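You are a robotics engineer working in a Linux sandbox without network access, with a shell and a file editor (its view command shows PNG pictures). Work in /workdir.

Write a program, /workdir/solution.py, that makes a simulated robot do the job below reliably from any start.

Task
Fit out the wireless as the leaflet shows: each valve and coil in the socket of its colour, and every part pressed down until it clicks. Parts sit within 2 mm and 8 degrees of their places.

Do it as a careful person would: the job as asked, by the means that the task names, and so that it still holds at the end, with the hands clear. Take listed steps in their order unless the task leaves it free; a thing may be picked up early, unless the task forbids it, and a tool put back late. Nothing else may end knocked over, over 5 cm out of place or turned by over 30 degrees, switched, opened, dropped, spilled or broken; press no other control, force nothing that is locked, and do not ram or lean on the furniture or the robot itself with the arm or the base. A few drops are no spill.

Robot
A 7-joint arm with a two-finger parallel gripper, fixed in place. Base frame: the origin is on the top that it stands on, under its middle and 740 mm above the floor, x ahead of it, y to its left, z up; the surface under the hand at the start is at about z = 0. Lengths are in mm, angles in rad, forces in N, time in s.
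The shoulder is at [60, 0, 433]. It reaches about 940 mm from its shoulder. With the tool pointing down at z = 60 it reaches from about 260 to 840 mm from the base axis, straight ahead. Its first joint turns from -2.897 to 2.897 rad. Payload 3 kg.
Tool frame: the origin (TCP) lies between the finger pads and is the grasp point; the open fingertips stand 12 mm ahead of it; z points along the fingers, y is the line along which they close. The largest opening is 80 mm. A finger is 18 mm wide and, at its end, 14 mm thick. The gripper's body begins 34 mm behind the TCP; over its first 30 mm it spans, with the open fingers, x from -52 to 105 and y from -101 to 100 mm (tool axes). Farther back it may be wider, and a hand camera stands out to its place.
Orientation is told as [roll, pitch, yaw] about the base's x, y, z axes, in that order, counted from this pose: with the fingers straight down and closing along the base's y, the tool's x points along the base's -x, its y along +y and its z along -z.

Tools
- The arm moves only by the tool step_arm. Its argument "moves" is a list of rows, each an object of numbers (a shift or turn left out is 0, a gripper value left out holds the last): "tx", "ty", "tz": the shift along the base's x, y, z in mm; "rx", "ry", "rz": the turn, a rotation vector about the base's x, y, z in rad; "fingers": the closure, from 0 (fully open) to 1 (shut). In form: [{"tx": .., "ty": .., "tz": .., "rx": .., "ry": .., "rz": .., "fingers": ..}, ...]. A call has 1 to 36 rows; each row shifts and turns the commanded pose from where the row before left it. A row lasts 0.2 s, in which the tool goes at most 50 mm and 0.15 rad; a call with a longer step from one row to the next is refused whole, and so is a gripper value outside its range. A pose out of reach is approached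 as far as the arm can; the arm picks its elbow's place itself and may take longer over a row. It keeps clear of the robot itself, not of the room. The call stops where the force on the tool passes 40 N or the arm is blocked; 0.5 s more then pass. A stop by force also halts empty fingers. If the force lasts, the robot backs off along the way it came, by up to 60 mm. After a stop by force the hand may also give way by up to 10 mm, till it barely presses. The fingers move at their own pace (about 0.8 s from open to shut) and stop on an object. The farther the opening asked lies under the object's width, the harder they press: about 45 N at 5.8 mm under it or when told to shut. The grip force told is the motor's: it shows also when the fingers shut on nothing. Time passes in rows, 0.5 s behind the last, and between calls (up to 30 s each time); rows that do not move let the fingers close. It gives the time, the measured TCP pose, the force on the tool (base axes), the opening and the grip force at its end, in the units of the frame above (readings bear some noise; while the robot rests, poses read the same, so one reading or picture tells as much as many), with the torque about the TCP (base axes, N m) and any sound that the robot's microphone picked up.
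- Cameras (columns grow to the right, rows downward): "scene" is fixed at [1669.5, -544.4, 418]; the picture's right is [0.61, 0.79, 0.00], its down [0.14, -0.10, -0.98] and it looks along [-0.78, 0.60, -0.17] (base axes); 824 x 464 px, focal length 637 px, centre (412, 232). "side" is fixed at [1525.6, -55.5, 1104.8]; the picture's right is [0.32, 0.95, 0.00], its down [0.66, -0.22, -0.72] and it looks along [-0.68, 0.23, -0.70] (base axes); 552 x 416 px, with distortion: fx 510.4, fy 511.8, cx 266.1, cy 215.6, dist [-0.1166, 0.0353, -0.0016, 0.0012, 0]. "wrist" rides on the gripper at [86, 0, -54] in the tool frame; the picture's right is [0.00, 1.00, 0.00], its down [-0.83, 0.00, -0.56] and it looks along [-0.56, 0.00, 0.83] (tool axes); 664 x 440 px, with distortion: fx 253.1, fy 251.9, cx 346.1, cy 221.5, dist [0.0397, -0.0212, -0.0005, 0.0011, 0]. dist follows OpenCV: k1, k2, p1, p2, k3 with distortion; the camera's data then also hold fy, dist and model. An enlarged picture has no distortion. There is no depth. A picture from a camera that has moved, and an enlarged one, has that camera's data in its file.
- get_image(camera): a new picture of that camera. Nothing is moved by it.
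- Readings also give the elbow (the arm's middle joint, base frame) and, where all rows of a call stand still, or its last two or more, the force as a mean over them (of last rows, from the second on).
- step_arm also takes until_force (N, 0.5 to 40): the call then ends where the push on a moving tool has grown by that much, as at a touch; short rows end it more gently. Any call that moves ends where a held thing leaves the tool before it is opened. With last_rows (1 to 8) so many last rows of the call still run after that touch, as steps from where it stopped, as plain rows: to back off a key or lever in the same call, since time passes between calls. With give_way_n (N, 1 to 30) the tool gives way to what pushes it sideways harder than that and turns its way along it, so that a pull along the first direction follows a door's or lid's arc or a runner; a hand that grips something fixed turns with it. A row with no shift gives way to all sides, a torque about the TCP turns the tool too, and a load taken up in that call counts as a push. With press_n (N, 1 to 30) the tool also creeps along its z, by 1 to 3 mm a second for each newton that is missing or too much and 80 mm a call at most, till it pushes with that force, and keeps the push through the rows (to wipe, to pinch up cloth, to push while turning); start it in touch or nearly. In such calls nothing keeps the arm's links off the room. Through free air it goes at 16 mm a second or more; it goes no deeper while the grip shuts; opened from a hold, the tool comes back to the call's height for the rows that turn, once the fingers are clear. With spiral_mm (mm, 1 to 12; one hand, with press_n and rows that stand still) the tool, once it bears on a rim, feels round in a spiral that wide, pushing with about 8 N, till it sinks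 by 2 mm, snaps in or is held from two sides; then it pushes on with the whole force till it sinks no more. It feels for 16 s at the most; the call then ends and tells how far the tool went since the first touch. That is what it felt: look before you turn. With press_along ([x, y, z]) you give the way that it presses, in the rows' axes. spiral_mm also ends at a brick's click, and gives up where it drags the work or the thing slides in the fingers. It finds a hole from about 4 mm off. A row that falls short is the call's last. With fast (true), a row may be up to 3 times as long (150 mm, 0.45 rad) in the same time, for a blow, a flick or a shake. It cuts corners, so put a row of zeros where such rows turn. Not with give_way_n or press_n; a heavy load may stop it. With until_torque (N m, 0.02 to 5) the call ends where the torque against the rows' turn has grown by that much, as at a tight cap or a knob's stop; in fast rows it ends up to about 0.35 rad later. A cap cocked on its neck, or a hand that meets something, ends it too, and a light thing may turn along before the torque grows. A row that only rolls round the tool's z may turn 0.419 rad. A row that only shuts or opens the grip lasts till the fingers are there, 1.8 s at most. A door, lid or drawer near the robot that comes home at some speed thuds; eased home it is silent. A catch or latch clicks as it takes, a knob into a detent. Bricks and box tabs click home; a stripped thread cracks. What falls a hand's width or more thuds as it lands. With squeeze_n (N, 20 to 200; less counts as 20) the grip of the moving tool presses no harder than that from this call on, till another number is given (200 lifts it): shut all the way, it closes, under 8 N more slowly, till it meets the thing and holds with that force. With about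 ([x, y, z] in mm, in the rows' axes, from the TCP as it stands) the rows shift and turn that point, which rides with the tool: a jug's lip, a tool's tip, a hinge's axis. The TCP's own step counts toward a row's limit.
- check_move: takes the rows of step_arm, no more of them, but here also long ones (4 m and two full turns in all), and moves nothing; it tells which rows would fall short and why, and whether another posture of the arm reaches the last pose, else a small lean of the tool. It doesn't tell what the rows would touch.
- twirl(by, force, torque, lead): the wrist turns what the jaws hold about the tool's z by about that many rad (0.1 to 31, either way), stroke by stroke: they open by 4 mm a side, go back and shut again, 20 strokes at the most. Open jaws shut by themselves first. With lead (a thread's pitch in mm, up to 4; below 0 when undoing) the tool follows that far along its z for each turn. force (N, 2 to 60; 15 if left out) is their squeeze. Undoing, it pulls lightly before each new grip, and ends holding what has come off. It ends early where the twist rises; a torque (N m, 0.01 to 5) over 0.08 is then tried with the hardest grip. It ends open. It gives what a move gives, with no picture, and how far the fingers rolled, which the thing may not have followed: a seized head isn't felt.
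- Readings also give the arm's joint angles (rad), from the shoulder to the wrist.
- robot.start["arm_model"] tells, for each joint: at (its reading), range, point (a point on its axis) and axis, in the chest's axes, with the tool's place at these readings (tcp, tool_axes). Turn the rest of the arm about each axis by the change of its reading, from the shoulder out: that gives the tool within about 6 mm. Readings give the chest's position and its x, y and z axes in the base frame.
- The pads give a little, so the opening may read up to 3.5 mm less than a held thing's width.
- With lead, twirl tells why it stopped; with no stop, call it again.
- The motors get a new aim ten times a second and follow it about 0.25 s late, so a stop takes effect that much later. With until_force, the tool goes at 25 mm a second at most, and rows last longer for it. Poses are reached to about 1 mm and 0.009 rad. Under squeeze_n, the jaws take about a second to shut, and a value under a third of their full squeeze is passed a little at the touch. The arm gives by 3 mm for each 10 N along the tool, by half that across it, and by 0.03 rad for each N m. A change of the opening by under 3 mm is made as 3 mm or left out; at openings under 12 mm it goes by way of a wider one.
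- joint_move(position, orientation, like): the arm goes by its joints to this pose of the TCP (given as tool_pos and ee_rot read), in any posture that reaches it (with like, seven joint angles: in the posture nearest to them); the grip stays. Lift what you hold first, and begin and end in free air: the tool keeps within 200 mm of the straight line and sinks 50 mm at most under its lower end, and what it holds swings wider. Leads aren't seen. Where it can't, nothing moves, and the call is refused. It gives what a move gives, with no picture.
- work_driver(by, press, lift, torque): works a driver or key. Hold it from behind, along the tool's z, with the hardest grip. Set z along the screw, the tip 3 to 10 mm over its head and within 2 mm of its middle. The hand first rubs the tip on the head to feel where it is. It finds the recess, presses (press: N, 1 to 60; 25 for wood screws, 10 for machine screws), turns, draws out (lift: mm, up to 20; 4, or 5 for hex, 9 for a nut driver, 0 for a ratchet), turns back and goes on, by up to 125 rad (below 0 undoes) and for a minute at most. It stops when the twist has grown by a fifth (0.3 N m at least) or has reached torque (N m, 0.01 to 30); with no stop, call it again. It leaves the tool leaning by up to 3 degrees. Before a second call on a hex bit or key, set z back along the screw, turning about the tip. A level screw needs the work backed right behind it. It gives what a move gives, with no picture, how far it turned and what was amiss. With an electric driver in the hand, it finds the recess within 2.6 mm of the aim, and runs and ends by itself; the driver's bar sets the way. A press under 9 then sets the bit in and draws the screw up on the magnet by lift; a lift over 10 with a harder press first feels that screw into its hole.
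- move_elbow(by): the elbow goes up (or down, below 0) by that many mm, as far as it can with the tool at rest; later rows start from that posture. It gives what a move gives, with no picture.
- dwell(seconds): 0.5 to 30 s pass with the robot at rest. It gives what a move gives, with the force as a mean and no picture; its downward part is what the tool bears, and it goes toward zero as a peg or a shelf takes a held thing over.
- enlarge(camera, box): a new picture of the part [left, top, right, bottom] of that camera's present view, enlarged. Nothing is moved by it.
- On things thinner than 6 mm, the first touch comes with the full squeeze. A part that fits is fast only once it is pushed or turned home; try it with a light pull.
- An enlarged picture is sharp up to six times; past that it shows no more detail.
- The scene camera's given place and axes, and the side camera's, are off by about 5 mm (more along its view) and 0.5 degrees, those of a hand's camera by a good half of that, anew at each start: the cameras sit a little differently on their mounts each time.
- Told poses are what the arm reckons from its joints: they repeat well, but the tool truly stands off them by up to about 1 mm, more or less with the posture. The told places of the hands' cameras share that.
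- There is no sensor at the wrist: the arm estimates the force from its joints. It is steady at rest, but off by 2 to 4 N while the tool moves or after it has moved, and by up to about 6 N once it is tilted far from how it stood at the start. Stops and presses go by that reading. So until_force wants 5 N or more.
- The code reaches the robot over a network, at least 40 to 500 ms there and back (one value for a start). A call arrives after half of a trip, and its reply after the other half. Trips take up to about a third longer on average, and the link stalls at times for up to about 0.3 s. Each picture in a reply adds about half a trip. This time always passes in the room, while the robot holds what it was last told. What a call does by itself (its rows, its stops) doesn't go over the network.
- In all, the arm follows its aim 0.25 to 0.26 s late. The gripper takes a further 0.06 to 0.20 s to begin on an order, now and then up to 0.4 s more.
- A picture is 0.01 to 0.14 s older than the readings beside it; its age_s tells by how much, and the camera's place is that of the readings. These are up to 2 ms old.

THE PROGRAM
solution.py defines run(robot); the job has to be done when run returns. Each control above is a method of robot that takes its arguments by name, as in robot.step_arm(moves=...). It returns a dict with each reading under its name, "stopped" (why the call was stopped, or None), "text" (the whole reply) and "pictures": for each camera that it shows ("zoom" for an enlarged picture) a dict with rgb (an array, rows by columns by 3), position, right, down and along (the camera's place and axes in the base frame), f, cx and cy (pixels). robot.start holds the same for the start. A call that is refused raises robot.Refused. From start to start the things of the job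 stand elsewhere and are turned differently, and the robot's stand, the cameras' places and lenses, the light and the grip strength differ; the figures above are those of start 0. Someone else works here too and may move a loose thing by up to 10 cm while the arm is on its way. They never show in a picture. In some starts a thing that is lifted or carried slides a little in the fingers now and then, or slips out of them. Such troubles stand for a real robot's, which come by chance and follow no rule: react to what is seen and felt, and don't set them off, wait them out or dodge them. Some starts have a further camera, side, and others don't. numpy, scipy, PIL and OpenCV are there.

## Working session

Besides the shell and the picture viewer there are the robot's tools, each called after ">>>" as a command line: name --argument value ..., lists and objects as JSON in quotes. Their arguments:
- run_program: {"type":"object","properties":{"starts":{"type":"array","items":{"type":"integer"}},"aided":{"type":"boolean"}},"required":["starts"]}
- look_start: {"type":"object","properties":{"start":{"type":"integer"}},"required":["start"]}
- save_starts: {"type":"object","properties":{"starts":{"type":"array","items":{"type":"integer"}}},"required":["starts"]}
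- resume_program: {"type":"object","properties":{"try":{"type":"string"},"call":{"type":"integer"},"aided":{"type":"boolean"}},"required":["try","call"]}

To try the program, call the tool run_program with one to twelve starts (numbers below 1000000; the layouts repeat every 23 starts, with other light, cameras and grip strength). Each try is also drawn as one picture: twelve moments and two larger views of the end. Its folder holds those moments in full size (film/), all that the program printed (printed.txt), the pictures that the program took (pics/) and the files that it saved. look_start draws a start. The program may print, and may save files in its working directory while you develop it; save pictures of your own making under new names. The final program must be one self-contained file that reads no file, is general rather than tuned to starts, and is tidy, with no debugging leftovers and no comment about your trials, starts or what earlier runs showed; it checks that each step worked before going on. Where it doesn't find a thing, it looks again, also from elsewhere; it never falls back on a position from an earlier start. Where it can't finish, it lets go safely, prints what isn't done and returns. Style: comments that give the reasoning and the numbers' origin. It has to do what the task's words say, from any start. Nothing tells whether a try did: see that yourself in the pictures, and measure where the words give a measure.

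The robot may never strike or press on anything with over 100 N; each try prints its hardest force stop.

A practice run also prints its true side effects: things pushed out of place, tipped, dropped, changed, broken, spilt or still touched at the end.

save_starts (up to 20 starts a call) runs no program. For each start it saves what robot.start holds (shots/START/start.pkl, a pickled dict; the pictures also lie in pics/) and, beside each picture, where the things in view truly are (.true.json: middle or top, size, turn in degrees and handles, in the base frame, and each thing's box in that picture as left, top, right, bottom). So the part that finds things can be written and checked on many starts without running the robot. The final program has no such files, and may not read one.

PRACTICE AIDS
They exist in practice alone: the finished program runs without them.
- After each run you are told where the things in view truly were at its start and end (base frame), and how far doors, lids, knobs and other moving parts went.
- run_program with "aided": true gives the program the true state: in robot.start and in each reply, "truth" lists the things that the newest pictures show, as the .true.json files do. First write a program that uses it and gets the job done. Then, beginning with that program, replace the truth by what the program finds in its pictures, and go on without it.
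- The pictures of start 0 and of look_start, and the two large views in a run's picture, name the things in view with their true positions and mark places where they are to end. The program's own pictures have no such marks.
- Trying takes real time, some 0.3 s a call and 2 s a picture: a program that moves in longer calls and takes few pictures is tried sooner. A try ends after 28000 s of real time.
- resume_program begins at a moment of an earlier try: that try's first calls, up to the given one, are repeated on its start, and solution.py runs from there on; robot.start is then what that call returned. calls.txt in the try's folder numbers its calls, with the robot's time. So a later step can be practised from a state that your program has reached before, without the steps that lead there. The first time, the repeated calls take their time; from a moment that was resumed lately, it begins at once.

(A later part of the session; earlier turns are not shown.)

```bash
cd /workdir; cat src/e_camera* src/f_fit*
```

```text
# --------------------------------------------------------------------------
# The wrist camera
# --------------------------------------------------------------------------

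def camera_pose(picture):
    axes = np.stack([picture['right'], picture['down'], picture['along']], 1)
    return pose(Rotation.from_matrix(axes).as_matrix(), picture['position'])


def sample(image, uv):
    """The image's values at the pixel positions uv (..., 2)."""
    flat = uv.reshape(-1, 2).astype(np.float32)
    flat = np.concatenate([flat, np.zeros((1024 - len(flat) % 1024, 2), np.float32)]).reshape(-1, 1024, 2)
    values = cv2.remap(image, flat, None, cv2.INTER_LINEAR, borderMode=cv2.BORDER_CONSTANT)
    return values.reshape((-1,) + image.shape[2:])[:uv.size // 2].reshape(uv.shape[:-1] + image.shape[2:])


class View:
    """An enlarged picture (these have no distortion) with the camera's and the tool's pose."""

    def __init__(self, picture, told_mount, correction, opening):
        self.rgb = np.asarray(picture['rgb'], np.float32)
        self.f, self.centre = picture['f'], np.array([picture['cx'], picture['cy']])
        self.told = camera_pose(picture)
        self.camera = self.told @ correction
        self.tool = self.told @ inv(told_mount)
        self.opening = opening

    @property
    def eye(self):
        return self.camera[:3, 3]

    def open_view(self):
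        """1 in the pixels that the fingers leave free, with 2 mm to spare."""
        mask = np.ones(self.rgb.shape[:2], np.float32)
        for finger in np.split(finger_points(self.opening), 2):
            for low, high in ((-6, 12), (-22, -6), (-34, -22)):
                piece = finger[(finger[:, 2] >= low) & (finger[:, 2] <= high)]
                piece = (piece[:, None] + grid(*[(-2, 2)] * 3)).reshape(-1, 3)
                cv2.fillConvexPoly(mask, cv2.convexHull(self.project(carry(self.tool, piece)).astype(np.int32)), 0)
        return mask

    def clear(self, points):
        """Which points lie in the picture and not behind the fingers."""
        return (sample(self.open_view, self.project(points)) > 0.99) & ((points - self.eye) @ self.camera[:3, 2] > 20)

    def project(self, points, camera=None):
        camera = self.camera if camera is None else camera
        local = (points - camera[:3, 3]) @ camera[:3, :3]
        return local[..., :2] / np.maximum(local[..., 2:], 1) * self.f + self.centre

    def rays(self, uv):
        return unit(np.concatenate([(uv - self.centre) / self.f, np.ones(uv.shape[:-1] + (1,))], -1)
                    @ self.camera[:3, :3].T)

    def on_level(self, uv, z):
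        rays = self.rays(uv)
        return self.eye + rays * (z - self.eye[2]) / np.minimum(rays[..., 2:], -1e-3)

    def inside(self, uv, border=0):
        return ((uv >= border) & (uv <= np.array(self.rgb.shape[1::-1]) - 1 - border)).all(-1)


class Camera:
    """Aims the wrist camera and takes its pictures."""

    def __init__(self, arm):
        self.arm = arm
        self.lens = arm.robot.start['pictures']['wrist']
        self.told_mount = inv(arm.tool) @ camera_pose(self.lens)
        self.correction = np.eye(4)

    @property
    def mount(self):
        return self.told_mount @ self.correction

    def shoot(self, points=None):
        """A picture that is enlarged as far as it still shows the points; without points, the whole view."""
        size = np.array(self.lens['rgb'].shape[1::-1], float)
        middle, half = size / 2, size / 2 - 4
        if points is not None:
            local = carry(inv(self.arm.tool @ self.mount), points)
            uv = local[:, :2] / np.maximum(local[:, 2:], 1) * self.lens['f'] + [self.lens['cx'], self.lens['cy']]
            half = half * np.clip((np.ptp(uv, axis=0) / size).max(), 1 / 6, 1)
            middle = np.clip((uv.min(0) + uv.max(0)) / 2, half + 2, size - half - 2)
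        reply = self.arm.robot.enlarge(camera='wrist', box=np.r_[middle - half, middle + half].tolist())
        self.arm.listen(reply)
        view = View(reply['pictures']['zoom'], self.told_mount, self.correction, self.arm.opening)
        dev_view(view, self.arm, reply)  #DEV
        return view

    def aim(self, world, target, directions, distances, costs=0.0, side=None):
        """Bring the camera to face the target from one of the directions; the cheapest is preferred.

        With side given, the picture's long side is laid along it.
        """
        which, distance, roll = grid(range(len(directions)), distances, np.arange(0, 360, 15) * DEG).T
        back = unit(np.asarray(directions, float))[which.astype(int)]
        eyes = pose(frame_along(-back) @ turn(2, roll), target + back * distance[:, None])
        tools = eyes @ inv(self.mount)
        cost = np.broadcast_to(costs, len(directions))[which.astype(int)] + np.abs(distance - distances[0]) / 100
        if side is not None:
            cost = cost + 4 * (1 - np.abs(eyes[:, :3, 0] @ side))
        free = world.gap(tools, self.arm.moving_points()) > 30
        effort, q = reach(world, tools[free], self.arm.q, margin=25)
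        effort += cost[free]
        for k in np.argsort(effort)[:12:3]:
            if np.isfinite(effort[k]) and self.arm.route(world, q[k]) is not None:
                return self.arm.travel(world, q[k])
        raise Setback('no place to look from')


def from_above(azimuth, lean):
    """Unit vectors that lean by so much from the vertical, toward these azimuths."""
    azimuth, lean = np.broadcast_arrays(azimuth, lean)
    return np.stack([np.cos(azimuth) * np.sin(lean), np.sin(azimuth) * np.sin(lean), np.cos(lean)], -1)


def spot_case(view):
    """The case's rough pose from a wide view, or None: four coloured sockets in their pattern on a dark panel."""
    log = np.log(cv2.GaussianBlur(view.rgb, (0, 0), 1) + 8)
    r, g, b = np.moveaxis(log, -1, 0)
    # Thresholds in log ratios, about halfway between each socket's colour and grey (or bare wood, for gold).
    masks = {'red': r - np.maximum(g, b) > 0.45, 'green': g - np.maximum(r, b) > 0.15,
             'blue': b - np.maximum(r, g) > 0.12, 'gold': (g - b > 0.4) & (r - g < 0.5)}
    _, _, stats, centres = cv2.connectedComponentsWithStats((masks['blue'] | masks['green']).astype(np.uint8))
    seeds = view.on_level(centres[1:][stats[1:, 4] > 60], SOCKET_TOP) * [1, 1, 0]
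    seeds = seeds[np.linalg.norm(seeds, axis=1) < 1100]
    if not len(seeds):
        return None
    panel = grid(spaced(-125, 125, 12), (-68, 0, 68), [PANEL_TOP])
    discs = {colour: np.concatenate([ring(k, SOCKET_TOP, 10) for k in (13, 17)]) + [x, y, 0]
             for x, y, _, colour in SOCKETS.values() if colour in masks}

    def scores(T):
        seen = [sample(masks[c].astype(np.float32), view.project(carry(T, p))).mean(-1) for c, p in discs.items()]
        light = np.mean([sample(log.max(-1), view.project(carry(T, p))).mean(-1) for p in discs.values()], 0)
        dark = (sample(log.max(-1), view.project(carry(T, panel))) < light[:, None] - 0.4).mean(-1)
        return np.mean(seen + [dark], 0)

    index, yaw = grid(range(len(seeds)), np.arange(0, 360, 3) * DEG).T
    T = np.concatenate([pose(turn(2, yaw), seeds[index.astype(int)]) @ pose(p=(-SOCKETS[n][0], -SOCKETS[n][1], 0))
                        for n in ('blue coil', 'green coil')])
    x = grid(*[spaced(-8, 8, 2)] * 2, [0], [0], [0], spaced(-4, 4, 1) * DEG)
    T = T[scores(T).argmax()] @ small_motion(x)
    score = scores(T)
    return T[score.argmax()] if score.max() > 0.8 else None


def socket_pixel(view, case, name):
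    """Where the middle of a free socket's top is in the picture, from its holes; None if it doesn't show."""
    x, y, radius, _ = SOCKETS[name]
    cell, reach = 0.25, 24
    span = spaced(-radius - 3 - reach, radius + 3 + reach, cell)
    uv = view.project(carry(case, grid(span + x, span + y, [SOCKET_TOP]))).reshape(len(span), len(span), 2)
    flat = np.log(sample(view.rgb.max(-1), uv) + 15)
    skip = int(reach / cell)
    xy = grid(span[skip:-skip], span[skip:-skip]).reshape(len(span) - 2 * skip, -1, 2)
    holes = np.clip((np.linalg.norm(xy[:, :, None] - SHAPES[name].pins[:, :2], axis=-1).min(-1) - 2.15) / 0.7 + 0.5, 0, 1)
    disc = np.linalg.norm(xy, axis=-1) < radius
    rough = cv2.matchTemplate(flat, (holes * disc).astype(np.float32), cv2.TM_CCOEFF_NORMED)
    inner = int((radius + 3 - 12.5) / cell)
    exact = cv2.matchTemplate(flat[inner:-inner, inner:-inner], holes[inner:-inner, inner:-inner].astype(np.float32),
                              cv2.TM_CCOEFF_NORMED)
    # The disc tells the place to a few mm, since its side shows too; the holes then tell it exactly.
    near = np.linalg.norm(np.indices(rough.shape).T - np.unravel_index(rough.argmax(), rough.shape), axis=-1).T
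    i, j = np.unravel_index(np.where(near < 5 / cell, exact, -1)[1:-1, 1:-1].argmax(), np.subtract(exact.shape, 2))
    patch = exact[i:i + 3, j:j + 3]
    if patch[1, 1] < 0.7 or patch[1, 1] < patch.max():
        return None
    fine = [(v[0] - v[2]) / (2 * (v[0] - 2 * v[1] + v[2])) for v in (patch[:, 1], patch[1])]
    return view.project(carry(case, np.r_[(np.array([i, j]) + 1 + fine) * cell - reach + [x, y], SOCKET_TOP]))


def fit_case(views, case, correction=None):
    """The case's pose from its free sockets, and the camera's mounting error unless that is given.

    Also returns how many sockets were used.
    """
    seen = [(k, np.array(SEATS[name], float), socket_pixel(view, case, name))
            for k, view in enumerate(views) for name in SOCKETS]
    seen = [s for s in seen if s[2] is not None]

    def unpack(x):
        return (case @ pose(turn(2, x[3]), x[:3]), small_motion(x[4:10]) if correction is None else correction)

    def misfit(x):
        T, fix = unpack(x)
        slips = x[10:].reshape(-1, 3)
        pixels = [views[k].project(carry(T, p) + slips[k], views[k].told @ fix) - uv for k, p, uv in seen]
        # Spreads: 0.2 px for a socket, 0.3 mm for the arm's reckoning in each posture, 1 mm for the table's
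        # height, and the 3 mm and 0.3 degrees by which the hand's camera is said to be off.
        return np.r_[np.ravel(pixels) / 0.2, x[10:] / 0.3, x[2], x[[0, 1, 3]] / 100, x[4:7] / 3, x[7:10] / (0.3 * DEG)]

    x = least_squares(misfit, np.zeros(10 + 3 * len(views)), loss='soft_l1', f_scale=2, x_scale='jac').x
    good = (np.abs(misfit(x)[:2 * len(seen)]).reshape(-1, 2).max(1) < 6).sum() if seen else 0
    return unpack(x) + (good,)



# --------------------------------------------------------------------------
# Fitting a shape's edges to pictures
# --------------------------------------------------------------------------

def outline(shape, eye, step):
    """Points on the edges that show from the eye, their tangents, and which lie on pins; all in the shape's frame."""
    points, tangents, on_pin = [], [], []

    def line(a, b, pin=False, step=step):
        count = int(np.linalg.norm(b - a) / step + 0.5)
        points.append(a + (np.arange(count)[:, None] + 0.5) / max(count, 1) * (b - a))
        tangents.append(np.tile(unit(b - a), (count, 1)))
        on_pin.append(np.full(count, pin))

    def turned(profile, foot, pin=False):
        z, r = np.array([p[:2] for p in profile], float).T
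        normal = unit(np.stack([np.diff(z), -np.diff(r)], 1))
        e = eye - foot
        # A stretch faces the eye where the cosine of the azimuth from the eye's is over limit / slope.
        limit, slope = normal[:, 0] * r[:-1] + normal[:, 1] * (z[:-1] - e[2]), normal[:, 0] * np.hypot(e[0], e[1])
        for k in np.flatnonzero(np.abs(limit) < np.abs(slope)):
            for a in np.arctan2(e[1], e[0]) + np.array([1, -1]) * np.arccos(limit[k] / slope[k]):
                ends = [foot + [r[j] * np.cos(a), r[j] * np.sin(a), z[j]] for j in (k, k + 1)]
                line(*ends, pin, step / (1 + pin))
        for k in range(1, len(z) - 1):
            rim = ring(r[k], z[k], int(2 * np.pi * r[k] / step) + 4)
            front = (unit(rim[:, :2]) @ unit(e[:2]))[:, None] * slope[k - 1:k + 1] > limit[k - 1:k + 1]
            marked = profile[k - 1][2] != profile[k][2] or (normal[k - 1] @ normal[k] < 0.5 and not pin)
            shown = rim[front.any(1) if marked else front[:, 0] != front[:, 1]]
            points.append(shown + foot)
            tangents.append(unit(np.cross(UP, shown)))
            on_pin.append(np.full(len(shown), pin))

    turned(shape.profile, np.zeros(3))
    for foot in shape.pins:
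        turned(PIN_PROFILE, foot, True)
    for box in np.array(shape.bars, float):
        front = np.stack([eye < box[0], eye > box[1]])
        for k, i, j in itertools.product(range(3), (0, 1), (0, 1)):
            if front[i, k - 1] or front[j, k - 2]:
                ends = box.copy()
                ends[:, k - 1], ends[:, k - 2] = box[i, k - 1], box[j, k - 2]
                line(*ends)
    points, tangents, on_pin = map(np.concatenate, (points, tangents, on_pin))
    sight = points[:, None] + unit(eye - points)[:, None] * np.r_[0.8, 1.5:30:1.5, 30:110:4][:, None]
    free = shape.distance(sight, wires=False).min(1) > -0.3
    return points[free], tangents[free], on_pin[free]


def edges_near(view, points, tangents, window):
    """The picture's edges up to window mm across a model's edge.

    Returns their offsets (mm) and strengths (0 to 1), one row for each point, and the direction in
    space along which the offsets count.
    """
    uv = view.project(points)
    along = unit(view.project(points + 0.3 * tangents) - uv)
    across = along[:, ::-1] * [1, -1]
    local = carry(inv(view.camera), points)
    scale = view.f / local[:, 2]
    blur = max(0.8, window * np.median(scale) / 10)
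    reach = int(window * np.median(scale) + 3 * blur) + 1
    offsets = np.arange(-reach, reach + 1.0)
    lines = uv[:, None] + offsets[:, None] * across[:, None]
    strip = sum(sample(view.rgb, lines + k * max(1, 0.3 * np.median(scale)) * along[:, None]) for k in range(-2, 3)) / 5
    # Contrast is taken against the local brightness, so that edges in shadow count as well.
    slope = np.linalg.norm(ndimage.gaussian_filter1d(strip, blur, axis=1, order=1), axis=2) * blur
    light = ndimage.gaussian_filter1d(strip.max(2), 3 * blur, axis=1) + 20
    before, here, after = slope[:, :-2], slope[:, 1:-1], slope[:, 2:]
    peak = (here > before) & (here >= after) & view.inside(lines[:, 1:-1], 3 * blur)
    place = offsets[1:-1] + 0.5 * (before - after) / np.minimum(before - 2 * here + after, -1e-6) * peak
    contrast = (here / light[:, 1:-1]) ** 2
    direction = np.c_[across, -(across * local[:, :2]).sum(1) / local[:, 2]] @ view.camera[:3, :3].T
    return place / scale[:, None], peak * contrast / (contrast + 0.08 ** 2), direction


def visible_outline(shape, T, view, world, step):
    """The outline without what the fingers, the picture's border or other things cut off."""
    pieces = [(outline(piece, carry(inv(T), view.eye) - place, step), place) for piece, place in shape.pieces]
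    points, tangents, on_pin = map(np.concatenate, zip(*[(p + place, t, pin) for (p, t, pin), place in pieces]))
    placed = carry(T, points)
    shown = view.clear(placed)
    sight = placed[shown, None] + unit(view.eye - placed[shown])[:, None] * np.r_[2:30:3, 30:200:7][:, None]
    shown[shown] = world.distance(sight, floor=False, within=1.0).min(1) > -0.7
    return placed[shown], tangents[shown] @ T[:3, :3].T, on_pin[shown]


def fit_edges(shape, T, views, world, windows=(4, 2, 1), spread=(5, 5, 5, 0.2, 0.2, 0.2), pivot=None, pins=True):
    """The pose near T at which the shape's edges lie on the pictures' edges, and the share of them that do.

    spread is how far each shift and turn, in the shape's own axes about the pivot, is expected to be off.
    Each model point is drawn to all the edges near it, with a pull that narrows from round to round.
    Views from different places may each be off by a shift, since the arm's reckoning errs with the posture.
    """
    pivot = pose(p=shape.middle if pivot is None else pivot)
    first, share, slips = T @ pivot, 0.0, np.zeros((len(views), 3))
    spread = np.r_[spread, np.full(slips.size, 0.6 if np.ptp([view.eye for view in views], axis=0).max() > 5 else 0.01)]
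    for window in windows:
        frame, rows = T @ pivot, []
        for k, view in enumerate(views):
            points, tangents, on_pin = visible_outline(shape, T, view, world, 1.5)
            keep = pins | ~on_pin
            if keep.sum() > 5:
                place, strength, direction = edges_near(view, points[keep] + slips[k], tangents[keep], window)
                local = direction @ frame[:3, :3]
                rows.append((place, strength, np.c_[local, np.cross(carry(inv(frame), points[keep]), local),
                                                    np.kron(np.eye(len(views))[k], direction)]))
        if not rows:
            break
        so_far = np.r_[np.concatenate(difference(np.eye(4), inv(first) @ frame)), slips.ravel()]
        x = np.zeros(len(spread))
        for width in np.geomspace(window / 2, window / 6, 12):
            # Neighbouring points err together, so that only about every fourth one counts.
            A, b, support = np.diag(spread ** -2), -so_far / spread ** 2, []
            for place, strength, J in rows:
                pull = strength * np.exp(-0.5 * ((place - (J @ x)[:, None]) / width) ** 2)
                total = pull.sum(1) + 0.25
                A = A + (J.T * (pull.sum(1) / total)) @ J / (4 * width ** 2)
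                b = b + J.T @ ((pull * place).sum(1) / total) / (4 * width ** 2)
                support.append(pull.max(1))
            x = np.linalg.solve(A, b)
        T, share = frame @ small_motion(x) @ inv(pivot), np.concatenate(support).mean()
        slips += x[6:].reshape(-1, 3)
    return T, share


def find_spin(shape, T, view, world):
    """For each turn of the part about its axis, how well the pins' edges show in the picture."""
    foot = foot_of(shape)
    scores = np.zeros(len(SPINS))
    for k, spin in enumerate(SPINS[:len(SPINS) // len(shape.pins)]):
        points, tangents, on_pin = visible_outline(foot, T @ pose(turn(2, spin)), view, world, 1.5)
        if on_pin.any():
            place, strength, _ = edges_near(view, points[on_pin], tangents[on_pin], 1.5)
            scores[k::len(SPINS) // len(shape.pins)] = ((strength * np.exp(-0.5 * (place / 0.4) ** 2)).max(1) - 0.35).sum()
    return scores


def best_spin(shape, scores):
    """The step of SPINS, counted from the nearest like turn, that scores best, and by how much it leads the rest."""
    period = len(SPINS) // len(shape.pins)
    best = (scores.argmax() + period // 2) % period - period // 2
    apart = np.abs((np.arange(len(SPINS)) - best + period / 2) % period - period / 2) > 4
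    return best, scores.max() - scores[apart].max()


SPINS = np.arange(0, 360, 3) * DEG


@functools.cache
def foot_of(shape):
    return Shape(shape.profile[:3] + [(20, 0, None)], pins=shape.pins)
```

```bash
cd /workdir; cat src/g_find*
```

```text
# --------------------------------------------------------------------------
# Finding the parts by their colours
# --------------------------------------------------------------------------

# Colours measured against the grey socket's, as log(red / green), log(blue / green) and log brightness: the
# three means, the three spreads, and the correlation of the first two.  The backgrounds' spreads in
# brightness are doubled for shadows and patches of sun.
COLOURS = {
    'pine': (0.22, -0.38, 0.20, 0.035, 0.045, 0.30, -0.7),
    'board': (0.15, -0.28, -0.25, 0.030, 0.035, 0.40, -0.6),
    'beech': (0.31, -0.39, -0.05, 0.035, 0.050, 0.28, -0.6),
    'mahogany': (0.37, -0.21, -0.55, 0.090, 0.090, 0.40, 0.0),
    'dark': (0.08, -0.09, -0.96, 0.050, 0.060, 0.35, -0.6),
    'black': (0.05, -0.09, -0.85, 0.075, 0.110, 0.33, -0.8),
    'brown': (0.20, -0.14, -0.83, 0.060, 0.075, 0.25, -0.6),
    'cream': (0.07, -0.16, 0.00, 0.025, 0.030, 0.30, -0.7),
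    'metal': (0.04, -0.06, 0.11, 0.035, 0.045, 0.30, -0.8),
    'grey': (0.01, -0.02, -0.06, 0.030, 0.030, 0.25, -0.7),
    'gold': (0.25, -0.78, 0.15, 0.040, 0.100, 0.30, -0.4),
    'red': (0.93, -0.14, 0.00, 0.140, 0.060, 0.30, -0.5),
    'green': (-0.54, -0.44, -0.28, 0.100, 0.060, 0.30, 0.6),
    'blue': (-0.28, 0.43, -0.03, 0.070, 0.055, 0.30, -0.8),
}
MATERIALS = list(COLOURS)


def grey_socket_colour(views, case):
    points = carry(case, ring(15, SOCKET_TOP, 30) + (SOCKETS['grey valve'][:2] + (0,)))
    return np.median(np.concatenate([sample(view.rgb, view.project(points))[view.clear(points)] for view in views]), 0)


def likelihoods(rgb, white):
    """The log likelihood of each material at each pixel: long-tailed, and with a floor for odd colours."""
    log = np.log(rgb / white + 0.1).astype(np.float32)
    features = log[..., 0] - log[..., 1], log[..., 2] - log[..., 1], log.max(-1)
    layers = []
    for *numbers, rho in COLOURS.values():
        a, b, light = [(f - mean) / spread for f, mean, spread in zip(features, numbers[:3], numbers[3:])]
        square = (a * a - 2 * rho * a * b + b * b) / (1 - rho ** 2) + light * light
        layers.append(np.log((1 + square / 5) ** -4 / float(np.prod(numbers[3:]) * np.sqrt(1 - rho ** 2)) + 1))
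    return np.stack(layers, -1)


def draw_world(view, world, uv):
    """What should show at the pixels uv (n, 2): its distance, and its material ('' where that isn't known)."""
    rays = view.rays(uv)
    depth, material = np.full(len(uv), 3000.0), np.full(len(uv), '', 'U8')

    def enter(t, hit, name):
        nearer = hit & (t > 0) & (t < depth)
        depth[nearer], material[nearer] = t[nearer], np.broadcast_to(name, len(uv))[nearer]

    def local(T):
        return carry(inv(T), view.eye), rays @ T[:3, :3] + 1e-12

    def box(T, corners, side, top=None):
        eye, way = local(T)
        ends = (np.array(corners)[:, None] - eye) / way
        t = ends.min(0).max(1)
        point = eye + t[:, None] * way
        enter(t, t < ends.max(0).min(1), side if top is None else np.where(top(point), 'dark', side))

    def post(T, x, y, radius, top, name):
        eye, way = local(T @ pose(p=(x, y, 0)))
        a, b = (way[:, :2] ** 2).sum(1), way[:, :2] @ eye[:2]
        square = b * b - a * (eye[:2] @ eye[:2] - radius ** 2)
        near, far = [(sign * np.sqrt(square.clip(0)) - b) / a for sign in (-1, 1)]
        ends = (np.array([[0], [top]]) - eye[2]) / way[:, 2]
        t = np.maximum(near, ends.min(0))
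        enter(t, (square > 0) & (t < np.minimum(far, ends.max(0))), name)

    box(world.board, TABLE_BOX, 'pine')
    box(world.board, BOARD_BOX, 'board')
    for corners in RACK_BOXES:
        box(world.board, corners, 'beech', lambda p: hole_distance(p) < 0)
    box(world.case, CASE_BOX, 'mahogany', lambda p: (np.abs(p[:, :2]) < np.subtract(CASE_BOX[1][:2], 5)).all(1))
    box(world.case, NAME_PLATE, '')
    box(np.eye(4), STAND_BOX, '')
    box(world.board, (LEAFLET_BOX[0], LEAFLET_BOX[1][:2] + (2,)), '')
    box(world.board @ pose(turn(0, -LEAFLET_LEAN), LEAFLET_BOX[0]), ((0, 0, 0), (420, 5, 330)), '')
    for place in ROBOT_POSTS:
        post(np.eye(4), *place, '')
    for x, y, radius, colour in SOCKETS.values():
        post(world.case, x, y, radius, SOCKET_TOP, colour)
    return depth, material


def draw_part(view, name, T, uv):
    """The part's distance at the pixels uv, found by stepping along their rays; infinite where it doesn't show."""
    shape, depth = SHAPES[name], np.full(len(uv), np.inf)
    eye, way = carry(inv(T), view.eye), view.rays(uv) @ T[:3, :3]
    t = way @ (shape.middle - eye)
    near = np.flatnonzero(np.linalg.norm(eye + t[:, None] * way - shape.middle, axis=1) < shape.reach + 2)
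    t = t[near] - shape.reach
    for _ in range(30):
        gap = shape.distance(eye + t[:, None] * way[near], wires=False) - 1
        t += gap
    depth[near[gap < 0.3]] = t[gap < 0.3]
    return depth


class Search:
    """Looks for parts in a set of views, by how much better than the bare scene they explain the colours."""

    def __init__(self, views, world, white):
        self.views, self.world, self.maps = views, world, []
        for view in views:
            small = cv2.blur(view.rgb, (3, 3))[::2, ::2]
            uv = grid(*map(range, small.shape[:2]))[:, ::-1] * 2
            depth, material = draw_world(view, world, uv)
            material = material.reshape(small.shape[:2])
            like = likelihoods(small, white)
            # Some part not yet found may show anywhere, and next to a border between two materials either may.
            plain = like.max(-1) - 3
            for k, name in enumerate(MATERIALS):
                plain = np.maximum(plain, like[..., k] * ndimage.maximum_filter(material == name, 3))
            # A colour that is clipped in only some channels has a false hue.
            clipped = (small.max(-1) > 250) & (small.min(-1) < 220)
            known = ndimage.minimum_filter(material != '', 3) & (view.open_view[::2, ::2] > 0) & ~clipped
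            known[[0, -1]] = known[:, [0, -1]] = False
            self.maps.append((uv, depth.reshape(known.shape), known, np.maximum(like - plain[..., None], -3)))
        self.covers = {}
        for name, T in world.parts.items():
            self.place(name, T)

    def place(self, name, T):
        self.world = self.world.with_part(name, T)
        self.covers[name] = [draw_part(view, name, T, uv).reshape(depth.shape)
                             for view, (uv, depth, _, _) in zip(self.views, self.maps)]

    def remove(self, name):
        self.world = self.world.without(name)
        del self.covers[name]

    def evidence(self, name):
        """For each view: how far one can see, and the votes, leaving out what the other parts explain."""
        layers = []
        for k, (_, depth, known, votes) in enumerate(self.maps):
            others = np.min([c[k] for n, c in self.covers.items() if n != name] + [np.full(depth.shape, np.inf)], 0)
            layers.append((np.where(known & (others > depth), depth, 0), votes))
        return layers

    def votes(self, layers, points, colours):
        """For each view: the votes for these colours at the points (..., n, 3), and where they count."""
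        for view, (depth, votes) in zip(self.views, layers):
            u, v = np.moveaxis(np.clip(view.project(points) / 2 + 0.5, 0, np.array(depth.shape[::-1]) - 1), -1, 0)
            u, v = u.astype(int), v.astype(int)
            back = view.eye - points
            distance = np.sqrt(np.einsum('...i,...i->...', back, back))
            yield votes[v, u, colours], distance < depth[v, u] + 5, back / distance[..., None]

    def score(self, layers, name, T, every=1):
        """The votes summed over the part's visible area at the poses T, and that area (cm2, all views together)."""
        shape = SHAPES[name]
        colours = np.array([MATERIALS.index(c) for c in shape.colours[::every]])
        normals = shape.normals[::every] @ np.swapaxes(T[:, :3, :3], 1, 2)
        total = area = 0
        for vote, shown, back in self.votes(layers, carry(T, shape.points[::every]), colours):
            cosine = np.einsum('...i,...i->...', normals, back).clip(0)
            facing = cosine * shown * (0.16 * every)
            # Bare metal that mirrors the table has no colour of its own.
            mirrors = (colours == MATERIALS.index('metal')) & (2 * cosine * normals[..., 2] - back[..., 2] < 0.1)
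            vote = np.where(mirrors, np.maximum(vote, 0), vote)
            total, area = total + (facing * vote).sum(1), area + facing.sum(1)
        return total, area

    def seeds(self, layers, name, region):
        """The few places of the region where the views agree best on the part's telling colour."""
        key = SHAPES[name].key
        patch = grid((-9, 0, 9), (-9, 0, 9), [0])
        total = sum((np.maximum(vote, -0.5) * shown).sum(1) for vote, shown, _ in
                    self.votes(layers, region[:, None] + patch, MATERIALS.index(key[0])))
        seeds = []
        for _ in range(6):
            seeds.append(region[total.argmax()])
            total = np.where(np.linalg.norm(region - seeds[-1], axis=1) < 22, -np.inf, total)
        return np.array(seeds)

    def polish(self, layers, name, T):
        """Improve a pose by trying random ones round it, ever more narrowly; the part has to rest on something."""
        shape, draw = SHAPES[name], np.random.default_rng(0)
        middle, others = pose(p=shape.middle), self.world.without(name)
        spread = np.array([5, 5, 5, 0.2, 0.2, 0.4 * bool(shape.bars)])
        for _ in range(16):
            x = draw.normal(0, 1, (80, 6)) * spread * draw.uniform(0.2, 1.4, (80, 1))
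            x[0] = 0
            tries = T @ middle @ small_motion(x) @ inv(middle)
            total, area = self.score(layers, name, tries, 2)
            gap = np.abs(others.gap(tries, shape.hull[::3], within=25.0) - 0.5)
            total = total - 0.03 * area.max() * np.maximum(gap - 2, 0)
            best = total.argmax()
            T, spread = tries[best], 0.88 * spread
        return T, total[best]

    def find(self, name, region, guess=None):
        """The part's best pose with its telling colour in the region, the mean vote for it, and the area seen."""
        shape, layers = SHAPES[name], self.evidence(name)
        axes = [frame_along(from_above(np.arange(0, 360, step) * DEG, lean * DEG))
                for lean, step in ((0, 360), (25, 45), (50, 24), (72, 18), (90, 15), (108, 18), (135, 45), (180, 360))]
        spins = turn(2, np.arange(0, 180, 30 if shape.bars else 180) * DEG)
        turns = pose((np.concatenate(axes)[:, None] @ spins).reshape(-1, 3, 3)) @ pose(p=(0, 0, -shape.key[1]))
        tries = (pose(p=self.seeds(layers, name, region))[:, None] @ turns).reshape(-1, 4, 4)
        holes = carry(self.world.board, np.c_[RACK_HOLES, [RACK_TOP] * len(RACK_HOLES)])
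        holes = holes[np.linalg.norm(holes[:, None] - region, axis=-1).min(1) < 30]
        tries = np.concatenate([tries, pose(self.world.board[:3, :3] @ spins, holes[:, None]).reshape(-1, 4, 4)])
        total = self.score(layers, name, tries, 3)[0]
        starts = [] if guess is None else [guess]
        for _ in range(5):
            starts.append(tries[total.argmax()])
            alike = (tries[:, :3, 2] @ starts[-1][:3, 2] > 0.8) & (np.linalg.norm(tries[:, :3, 3] - starts[-1][:3, 3], axis=1) < 45)
            total = np.where(alike, -np.inf, total)
        T = max((self.polish(layers, name, start) for start in starts), key=lambda found: found[1])[0]
        return (T,) + self.judge(name, T)

    def judge(self, name, T):
        """The mean vote for the part at this pose, and the area seen."""
        total, area = self.score(self.evidence(name), name, T[None])
        return total[0] / max(area[0], 1), area[0]
```

```bash
cd /workdir; cat src/h_plan*
```

```text
# --------------------------------------------------------------------------
# Planning: how to hold a part, and where to set it down on the way
# --------------------------------------------------------------------------

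TURNS = 36              # grips are tried every 10 degrees round a part's axis
PLAY = 6.0              # the open fingers leave at least this much room round the part, both sides together
LEAST_GAP = 1.5         # the errors of the camera and the arm together stay under this
APPROACH = 45.0
WRIST_EYE = (86, 0, -54)
REGRIP = 6.0            # the cost of setting a part down and taking it again


def hand_gap(world, tools, opening):
    """How near the hand comes to anything at the tool poses; the body counts as 2 mm bigger than it is."""
    gap = world.gap(tools, finger_points(opening), within=15.0)
    for points in (HAND_COARSE, HAND_FINE[HAND_FINE[:, 2] > -103]):
        for free in np.array_split(np.flatnonzero(gap > LEAST_GAP), len(gap) // 1000 + 1):
            gap[free] = np.minimum(gap[free], world.gap(tools[free], points, within=15.0) - 2)
    return gap


def hand_costs(world, tools, openings, near=None):
    """The cost of coming to each tool pose and leaving it, both along the fingers and straight up; and the posture."""
    gap = np.zeros(len(tools))
    for opening in np.unique(openings):
        some = np.flatnonzero(openings == opening)
        gap[some] = hand_gap(world, tools[some], opening)
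        points = np.concatenate([finger_points(opening), HAND_COARSE[HAND_COARSE[:, 2] > -103]])
        for back, up in ((15, 0), (30, 0), (APPROACH, 0), (0, 15), (0, 35)):
            some = some[gap[some] > LEAST_GAP]
            away = shifted(tools[some], up * UP - back * tools[some, :3, 2])
            gap[some] = np.minimum(gap[some], world.gap(away, points, within=15.0))
    costs, q = np.full(len(tools), np.inf), np.zeros((len(tools), 7))
    free = gap > LEAST_GAP
    costs[free], q[free] = reach(world, tools[free], near)
    return costs + 8 * np.exp(-gap.clip(0) / 2.5), q


class Grips:
    """The ways to hold a part, as tool poses in its frame: one row for each kind, one column for each turn.

    A kind is a height on the part's axis, a tilt of the fingers from that axis (above 0 the camera
    goes toward the pins), and how far ahead of the TCP the axis passes between the pads.
    """

    def __init__(self, name):
        shape = SHAPES[name]
        tilts = np.union1d(np.arange(-130, 131, 10), (25, 35, 45, 55))
        height, tilt, ahead = grid(shape.grips, tilts, (2, 5, 8)).T
        kinds = pose(turn(1, -tilt * DEG) @ FINGERS_DOWN, height[:, None] * UP) @ pose(p=-ahead[:, None] * UP)
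        tools = pose(turn(2, np.arange(TURNS) * 2 * np.pi / TURNS)) @ kinds[:, None]
        width = np.array([shape.width(h) for h in height])
        fits = np.ones(tools.shape[:2], bool)
        for k, T in enumerate(tools if shape.bars else tools[:, :1]):
            fits[k] &= shape.distance(carry(T, finger_points(width[k] + 1))).min(1) > -0.4
            if fits[k].any():
                fits[k] &= shape.distance(carry(T, HAND_FINE[HAND_FINE[:, 2] > -103])).min(1) > 3
                fits[k] &= shape.distance(carry(T @ pose(p=(0, 0, -15)), finger_points(width[k] + PLAY))).min(1) > 1
        if shape.bars:
            # The mast is square, and among the wires it can be taken only across their plane.
            quarter, rest = np.divmod(np.arange(TURNS), TURNS // 4)
            fits &= (height[:, None] < 20) | (rest == 0) & ((height[:, None] < 40) | (quarter % 2 == 0))
        fits &= shape.distance(carry(tools, WRIST_EYE)) > 25       # the camera shows nothing that is very near
        keep = fits.any(1)
        self.tools, self.width, self.tilt = tools[keep], width[keep], tilt[keep]
        # A grip is the safer the more of the pads bears and the nearer it is to the part's middle.
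        firm = np.interp(ahead, (2, 5, 8), (0, 0.4, 2.5)) + np.abs(height - shape.middle[2]) / 40
        self.cost = np.where(fits, firm[:, None], np.inf)[keep]
        self.seating = np.interp(tilt, *shape.seating, left=np.inf, right=np.inf)[keep] + 3 * (ahead[keep] > 7)

    def costs(self, world, T, wanted=True, near=None):
        """The cost of each wanted grip on the part at the pose T."""
        tools = T @ self.tools
        wanted = wanted & np.isfinite(self.cost) & (tools[..., 2, 2] < 0.05)
        costs = np.full(self.cost.shape, np.inf)
        openings = np.broadcast_to(self.width[:, None] + PLAY, costs.shape)
        costs[wanted] = hand_costs(world, tools[wanted], openings[wanted], near)[0]
        return costs


@functools.cache
def grips_of(name):
    return Grips(name)


def symmetric_turns(name):
    """The turns about its axis that leave a part fit for its socket."""
    count = len(SHAPES[name].pins) or TURNS
    return pose(turn(2, np.arange(count) * 2 * np.pi / count))


def seat_costs(world, name):
    """For each grip, the cost of seating the part with it, turned whichever way is best."""
    grips = grips_of(name)
    costs = grips.costs(world.without(name), world.seat(name), np.isfinite(grips.seating)[:, None])
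    costs += grips.seating[:, None]
    count = len(symmetric_turns(name))
    return np.tile(costs.reshape(len(costs), count, -1).min(1), count)


def free_spots(world, name):
    """A few places on the table in front of the rack that are clear and in easy reach."""
    spots = carry(world.board, grid(spaced(-400, 400, 25), spaced(-310, -235, 25), [0]))
    room = world.without(name).distance(spots + 45 * UP, floor=False, within=130.0)
    cost = (130 - room) / 15 + np.abs(np.linalg.norm(spots, axis=1) - 520) / 60
    cost[room < SHAPES[name].reach + 25] = np.inf
    chosen = []
    while len(chosen) < 3 and np.isfinite(cost.min()):
        chosen.append(spots[cost.argmin()])
        cost[np.linalg.norm(spots - chosen[-1], axis=1) < 120] = np.inf
    return chosen


def stands(world, name):
    """Where the part can be stood upright: pins go into a free hole of the rack, the others stand on the table."""
    if not len(SHAPES[name].pins):
        return [pose(p=spot) for spot in free_spots(world, name)]
    holes = [world.board @ pose(p=(x, y, RACK_TOP)) for x, y in RACK_HOLES]
    others = world.without(name)
    body = SHAPES[name].hull[SHAPES[name].hull[:, 2] > 6]
    holes = [T for T in holes if others.gap(T, body) > 5]
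    return sorted(holes, key=lambda T: abs(np.linalg.norm(T[:2, 3]) - 500))[:4]


def beds(world, name):
    """Poses in which the part lies on a free spot: a row for each spot and direction, a column for each roll."""
    shape = SHAPES[name]
    # The aerial lies flat, on its base and on its mast's tip, which is 12 mm thinner and 115 mm farther on.
    droop, rolls = (np.arctan2(12, 115), np.array([90, 270])) if shape.bars else (0, np.arange(0, 360, 10))
    lying = turn(2, np.arange(0, 360, 30) * DEG)[:, None] @ turn(1, np.pi / 2 + droop) @ turn(2, rolls * DEG)
    lying = pose(lying) @ pose(p=-shape.middle)
    lying = shifted(lying, -carry(lying, shape.hull)[..., 2].min(-1)[..., None] * UP)
    return [row for spot in free_spots(world, name)[:2] for row in shifted(lying, spot)]


def onward_costs(world, name, seat):
    """For each grip, what it will cost to get the part seated from there, given the seat's costs."""
    grips = grips_of(name)
    upright = np.full(seat.shape, np.inf)
    for T in stands(world, name)[:2]:
        every_third = np.arange(TURNS) % 3 == 0
        upright = np.minimum(upright, grips.costs(world.without(name), T, every_third).min(1, keepdims=True))
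    # Standing in the rack, a part is set down blind unless the camera has its pins in view.
    blind = 3.0 * ~np.isfinite(grips.seating)[:, None]
    return np.minimum(seat, np.minimum(upright + blind + REGRIP, 2.5 * REGRIP) + min(seat.min(), 10))


def any_spin(name, costs):
    """The costs to expect while it isn't known how the pins are turned."""
    return np.broadcast_to(costs.mean(1, keepdims=True), costs.shape) if SHAPES[name].hides_spin else costs


def lifts_free(world, name):
    """Whether the part can go straight up without lifting another one."""
    others = world.without(name)
    return others.gap(shifted(world.parts[name], np.array([8, 16, 25, 40])[:, None] * UP), SHAPES[name].hull).min() > -2.5


def best_grip(world, name, onward=0.0):
    """The cheapest grip on a loose part as (cost, tool pose in the part's frame, width)."""
    grips = grips_of(name)
    T = world.parts[name]
    lean = np.arccos(np.clip(-(T @ grips.tools)[..., 2, 2], -1, 1))
    least, total = grips.cost + onward + 0.5 * lean, np.full(lean.shape, np.inf)
    # The likeliest grips are tried first, and the others only while they could still be better.
    levels = np.sort(least[np.isfinite(least) & (lean < np.pi / 2)])[::500].tolist() + [np.inf]
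    for low, high in zip(levels, levels[1:]):
        if low < total.min() - 1:
            total = np.minimum(total, least + grips.costs(world.without(name), T, (least >= low) & (least < high)))
    k = np.unravel_index(total.argmin(), total.shape)
    return total[k], grips.tools[k], grips.width[k[0]]


def can_take(world, name):
    return lifts_free(world, name) and np.isfinite(best_grip(world, name)[0])


def placing_costs(world, name, in_hand, width, places, near=None):
    """The cost of bringing the held part down to each of the places and letting go, and the postures."""
    tools = places @ inv(in_hand)
    costs, q = np.full(len(places), np.inf), np.zeros((len(places), 7))
    some = tools[:, 2, 2] < 0.1
    costs[some], q[some] = hand_costs(world, tools[some], np.full(some.sum(), width + PLAY), near)
    return costs, q


def best_parking(world, name, in_hand, width, onward, spin_known, shun):
    """Where to set the held part down so that the next grip is a good one, as (pose, posture), or None.

    The place has to be well away from the points in shun.
    """
    grips, options = grips_of(name), []
    spins = pose(turn(2, np.arange(TURNS) * 2 * np.pi / TURNS))

    def allowed(T):
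        return all(np.linalg.norm(T[:2, 3] - point[:2]) > 150 for point in shun)

    for T in filter(allowed, stands(world, name)):
        costs, q = placing_costs(world, name, in_hand, width, T @ spins)
        costs[world.gap(shifted(T @ spins, 15 * UP), SHAPES[name].hull) < 3] = np.inf
        if np.isfinite(costs).any():
            # The hand's room round a standing part doesn't depend on how that is turned: one table serves all spins.
            table = np.full(grips.cost.shape, np.inf)
            kinds = np.isfinite(grips.seating)
            table[kinds] = hand_costs(world, (T @ grips.tools[kinds]).reshape(-1, 4, 4),
                                      np.repeat(grips.width[kinds] + PLAY, TURNS))[0].reshape(-1, TURNS)
            ahead = grips.cost + (onward if spin_known else any_spin(name, onward))
            # The spin may change by a step while the part is let go and taken again.
            ahead = ahead if SHAPES[name].bars else ndimage.maximum_filter1d(ahead, 3, axis=1, mode='wrap')
            costs += [(np.roll(table, -k, 1) + ahead).min() for k in range(TURNS)]
            options.append((costs.min(), T @ spins[costs.argmin()], q[costs.argmin()]))
    if min([option[0] for option in options] + [np.inf]) > REGRIP:
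        for row in beds(world, name):
            costs, q = placing_costs(world, name, in_hand, width, row)
            k = costs.argmin()
            if np.isfinite(costs[k]) and allowed(row[k]):
                again = best_grip(world.with_part(name, row[k]), name, any_spin(name, onward))[0]
                options.append((costs[k] + min(again, 40), row[k], q[k]))
    options = [option for option in options if np.isfinite(option[0])]
    return min(options, key=lambda option: option[0])[1:] if options else None


def best_push(world, name, movable=()):
    """A straight push with shut fingers that slides the part to where it can be taken, or None.

    It is given as (tool pose at the start, posture, the stroke).  The parts named movable may be shoved along.
    """
    shape, T = SHAPES[name], world.parts[name]
    others, track = world.without(name), world.without(name, *movable)
    level = T[:3, 2] * [1, 1, 0]
    ways = [world.board[:3, 0], world.board[:3, 1]] + [unit(level)] * bool(np.linalg.norm(level) > 0.5)
    options = []
    for way in ways + [-way for way in ways]:
        lengths = spaced(10, 280, 10)
        path = shifted(T, lengths[:, None] * way)
        on_table = box_distance(carry(inv(world.board) @ path, shape.middle) * [1, 1, 0], *np.multiply(TABLE_BOX, 0.8)) <= 0
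        free = np.minimum.accumulate((track.gap(path, shape.hull, floor=False) > -3) & on_table)
        length = next((length for length, there in list(zip(lengths[free], path[free]))[1::2]
                       if can_take(track.with_part(name, there), name)), None)
        if length is None:
            continue
        length = min(length + 20, lengths[free][-1])
        ends = carry(T, np.outer([shape.bottom, shape.top], UP))
        rear = (ends @ way).argmin()
        target = (ends[rear] + ends.mean(0)) / 2 if abs(way @ level) > 0.5 else ends.mean(0)
        quarter, sideways, forward, height = grid(range(4), (-30, -15, 0, 15, 30), (-20, 0, 20), (4, 10)).T
        tools = pose(turn(2, np.arctan2(way[1], way[0])) @ turn(0, sideways * DEG) @ turn(1, forward * DEG)
                     @ turn(2, quarter * np.pi / 2) @ FINGERS_DOWN, target) @ pose(p=(0, 0, -6))
        lowest = carry(T, shape.hull)[:, 2].min() + height
        tools = shifted(tools, (lowest - carry(tools, finger_points(0))[..., 2].min(1))[:, None] * UP)
        # Start as near behind the part as the hand can come down without touching it.
        behind = shifted(tools[:, None], -spaced(20, 110, 3)[:, None] * way)
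        clear = shape.distance(carry(inv(T) @ behind, finger_points(0)[::2])).min(-1) > 5
        tools = behind[np.arange(len(tools)), clear.argmax(1)][clear.any(1)]
        gap = np.min([hand_gap(world, shifted(tools, up * UP), 0) for up in (0, 15, 35)], 0)
        for step in spaced(10, length + 6, 15):
            some = gap > LEAST_GAP
            gap[some] = np.minimum(gap[some], hand_gap(others, shifted(tools[some], step * way), 0))
        tools, gap = tools[gap > LEAST_GAP], gap[gap > LEAST_GAP]
        costs, q = reach(others, tools)
        some = np.isfinite(costs)
        if some.any():
            last = follow(q[some], shifted(tools[some], length * way))
            costs[some] += np.nan_to_num(awkwardness(last), nan=np.inf, posinf=np.inf)
            # A part rolls off when pushed from the side, and a valve swerves when pushed on its dome.
            costs += (8 * np.exp(-gap / 2.5) + 2 * (1 + tools[:, 2, 2]) + length / 60
                      + 4 * np.linalg.norm(np.cross(way, level)) + 1.5 * (rear and name.endswith('valve')))
            k = costs.argmin()
            options.append((costs[k], tools[k], q[k], (length + 6) * way))
    options = [option for option in options if np.isfinite(option[0])]
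    return min(options, key=lambda option: option[0])[1:] if options else None


def way_to_free(world, name, loose):
    """What to do about a part that can't be taken: (a part to take away, None) or (a part to push, the push)."""
    middles = {n: carry(world.parts[n], SHAPES[n].middle) for n in list(loose) + [name]}
    apart = {n: np.linalg.norm(middles[n] - middles[name]) for n in loose if n != name}
    near = sorted((n for n in apart if apart[n] < 220), key=apart.get)
    handy = [n for n in near if can_take(world, n)]
    for other in handy:
        if can_take(world.without(other), name):
            return other, None
    if handy and can_take(world.without(*handy), name):
        return handy[0], None
    push = best_push(world, name)
    if push:
        return name, push
    for other in handy:
        if best_push(world.without(other), name):
            return other, None
    for other in [name] + [n for n in near if n not in handy]:
        push = best_push(world, other, [n for n in loose if n != other])
        if push:
            return other, push
    if handy:
        return handy[0], None
    raise Setback(f'no way to take the {name}')
```

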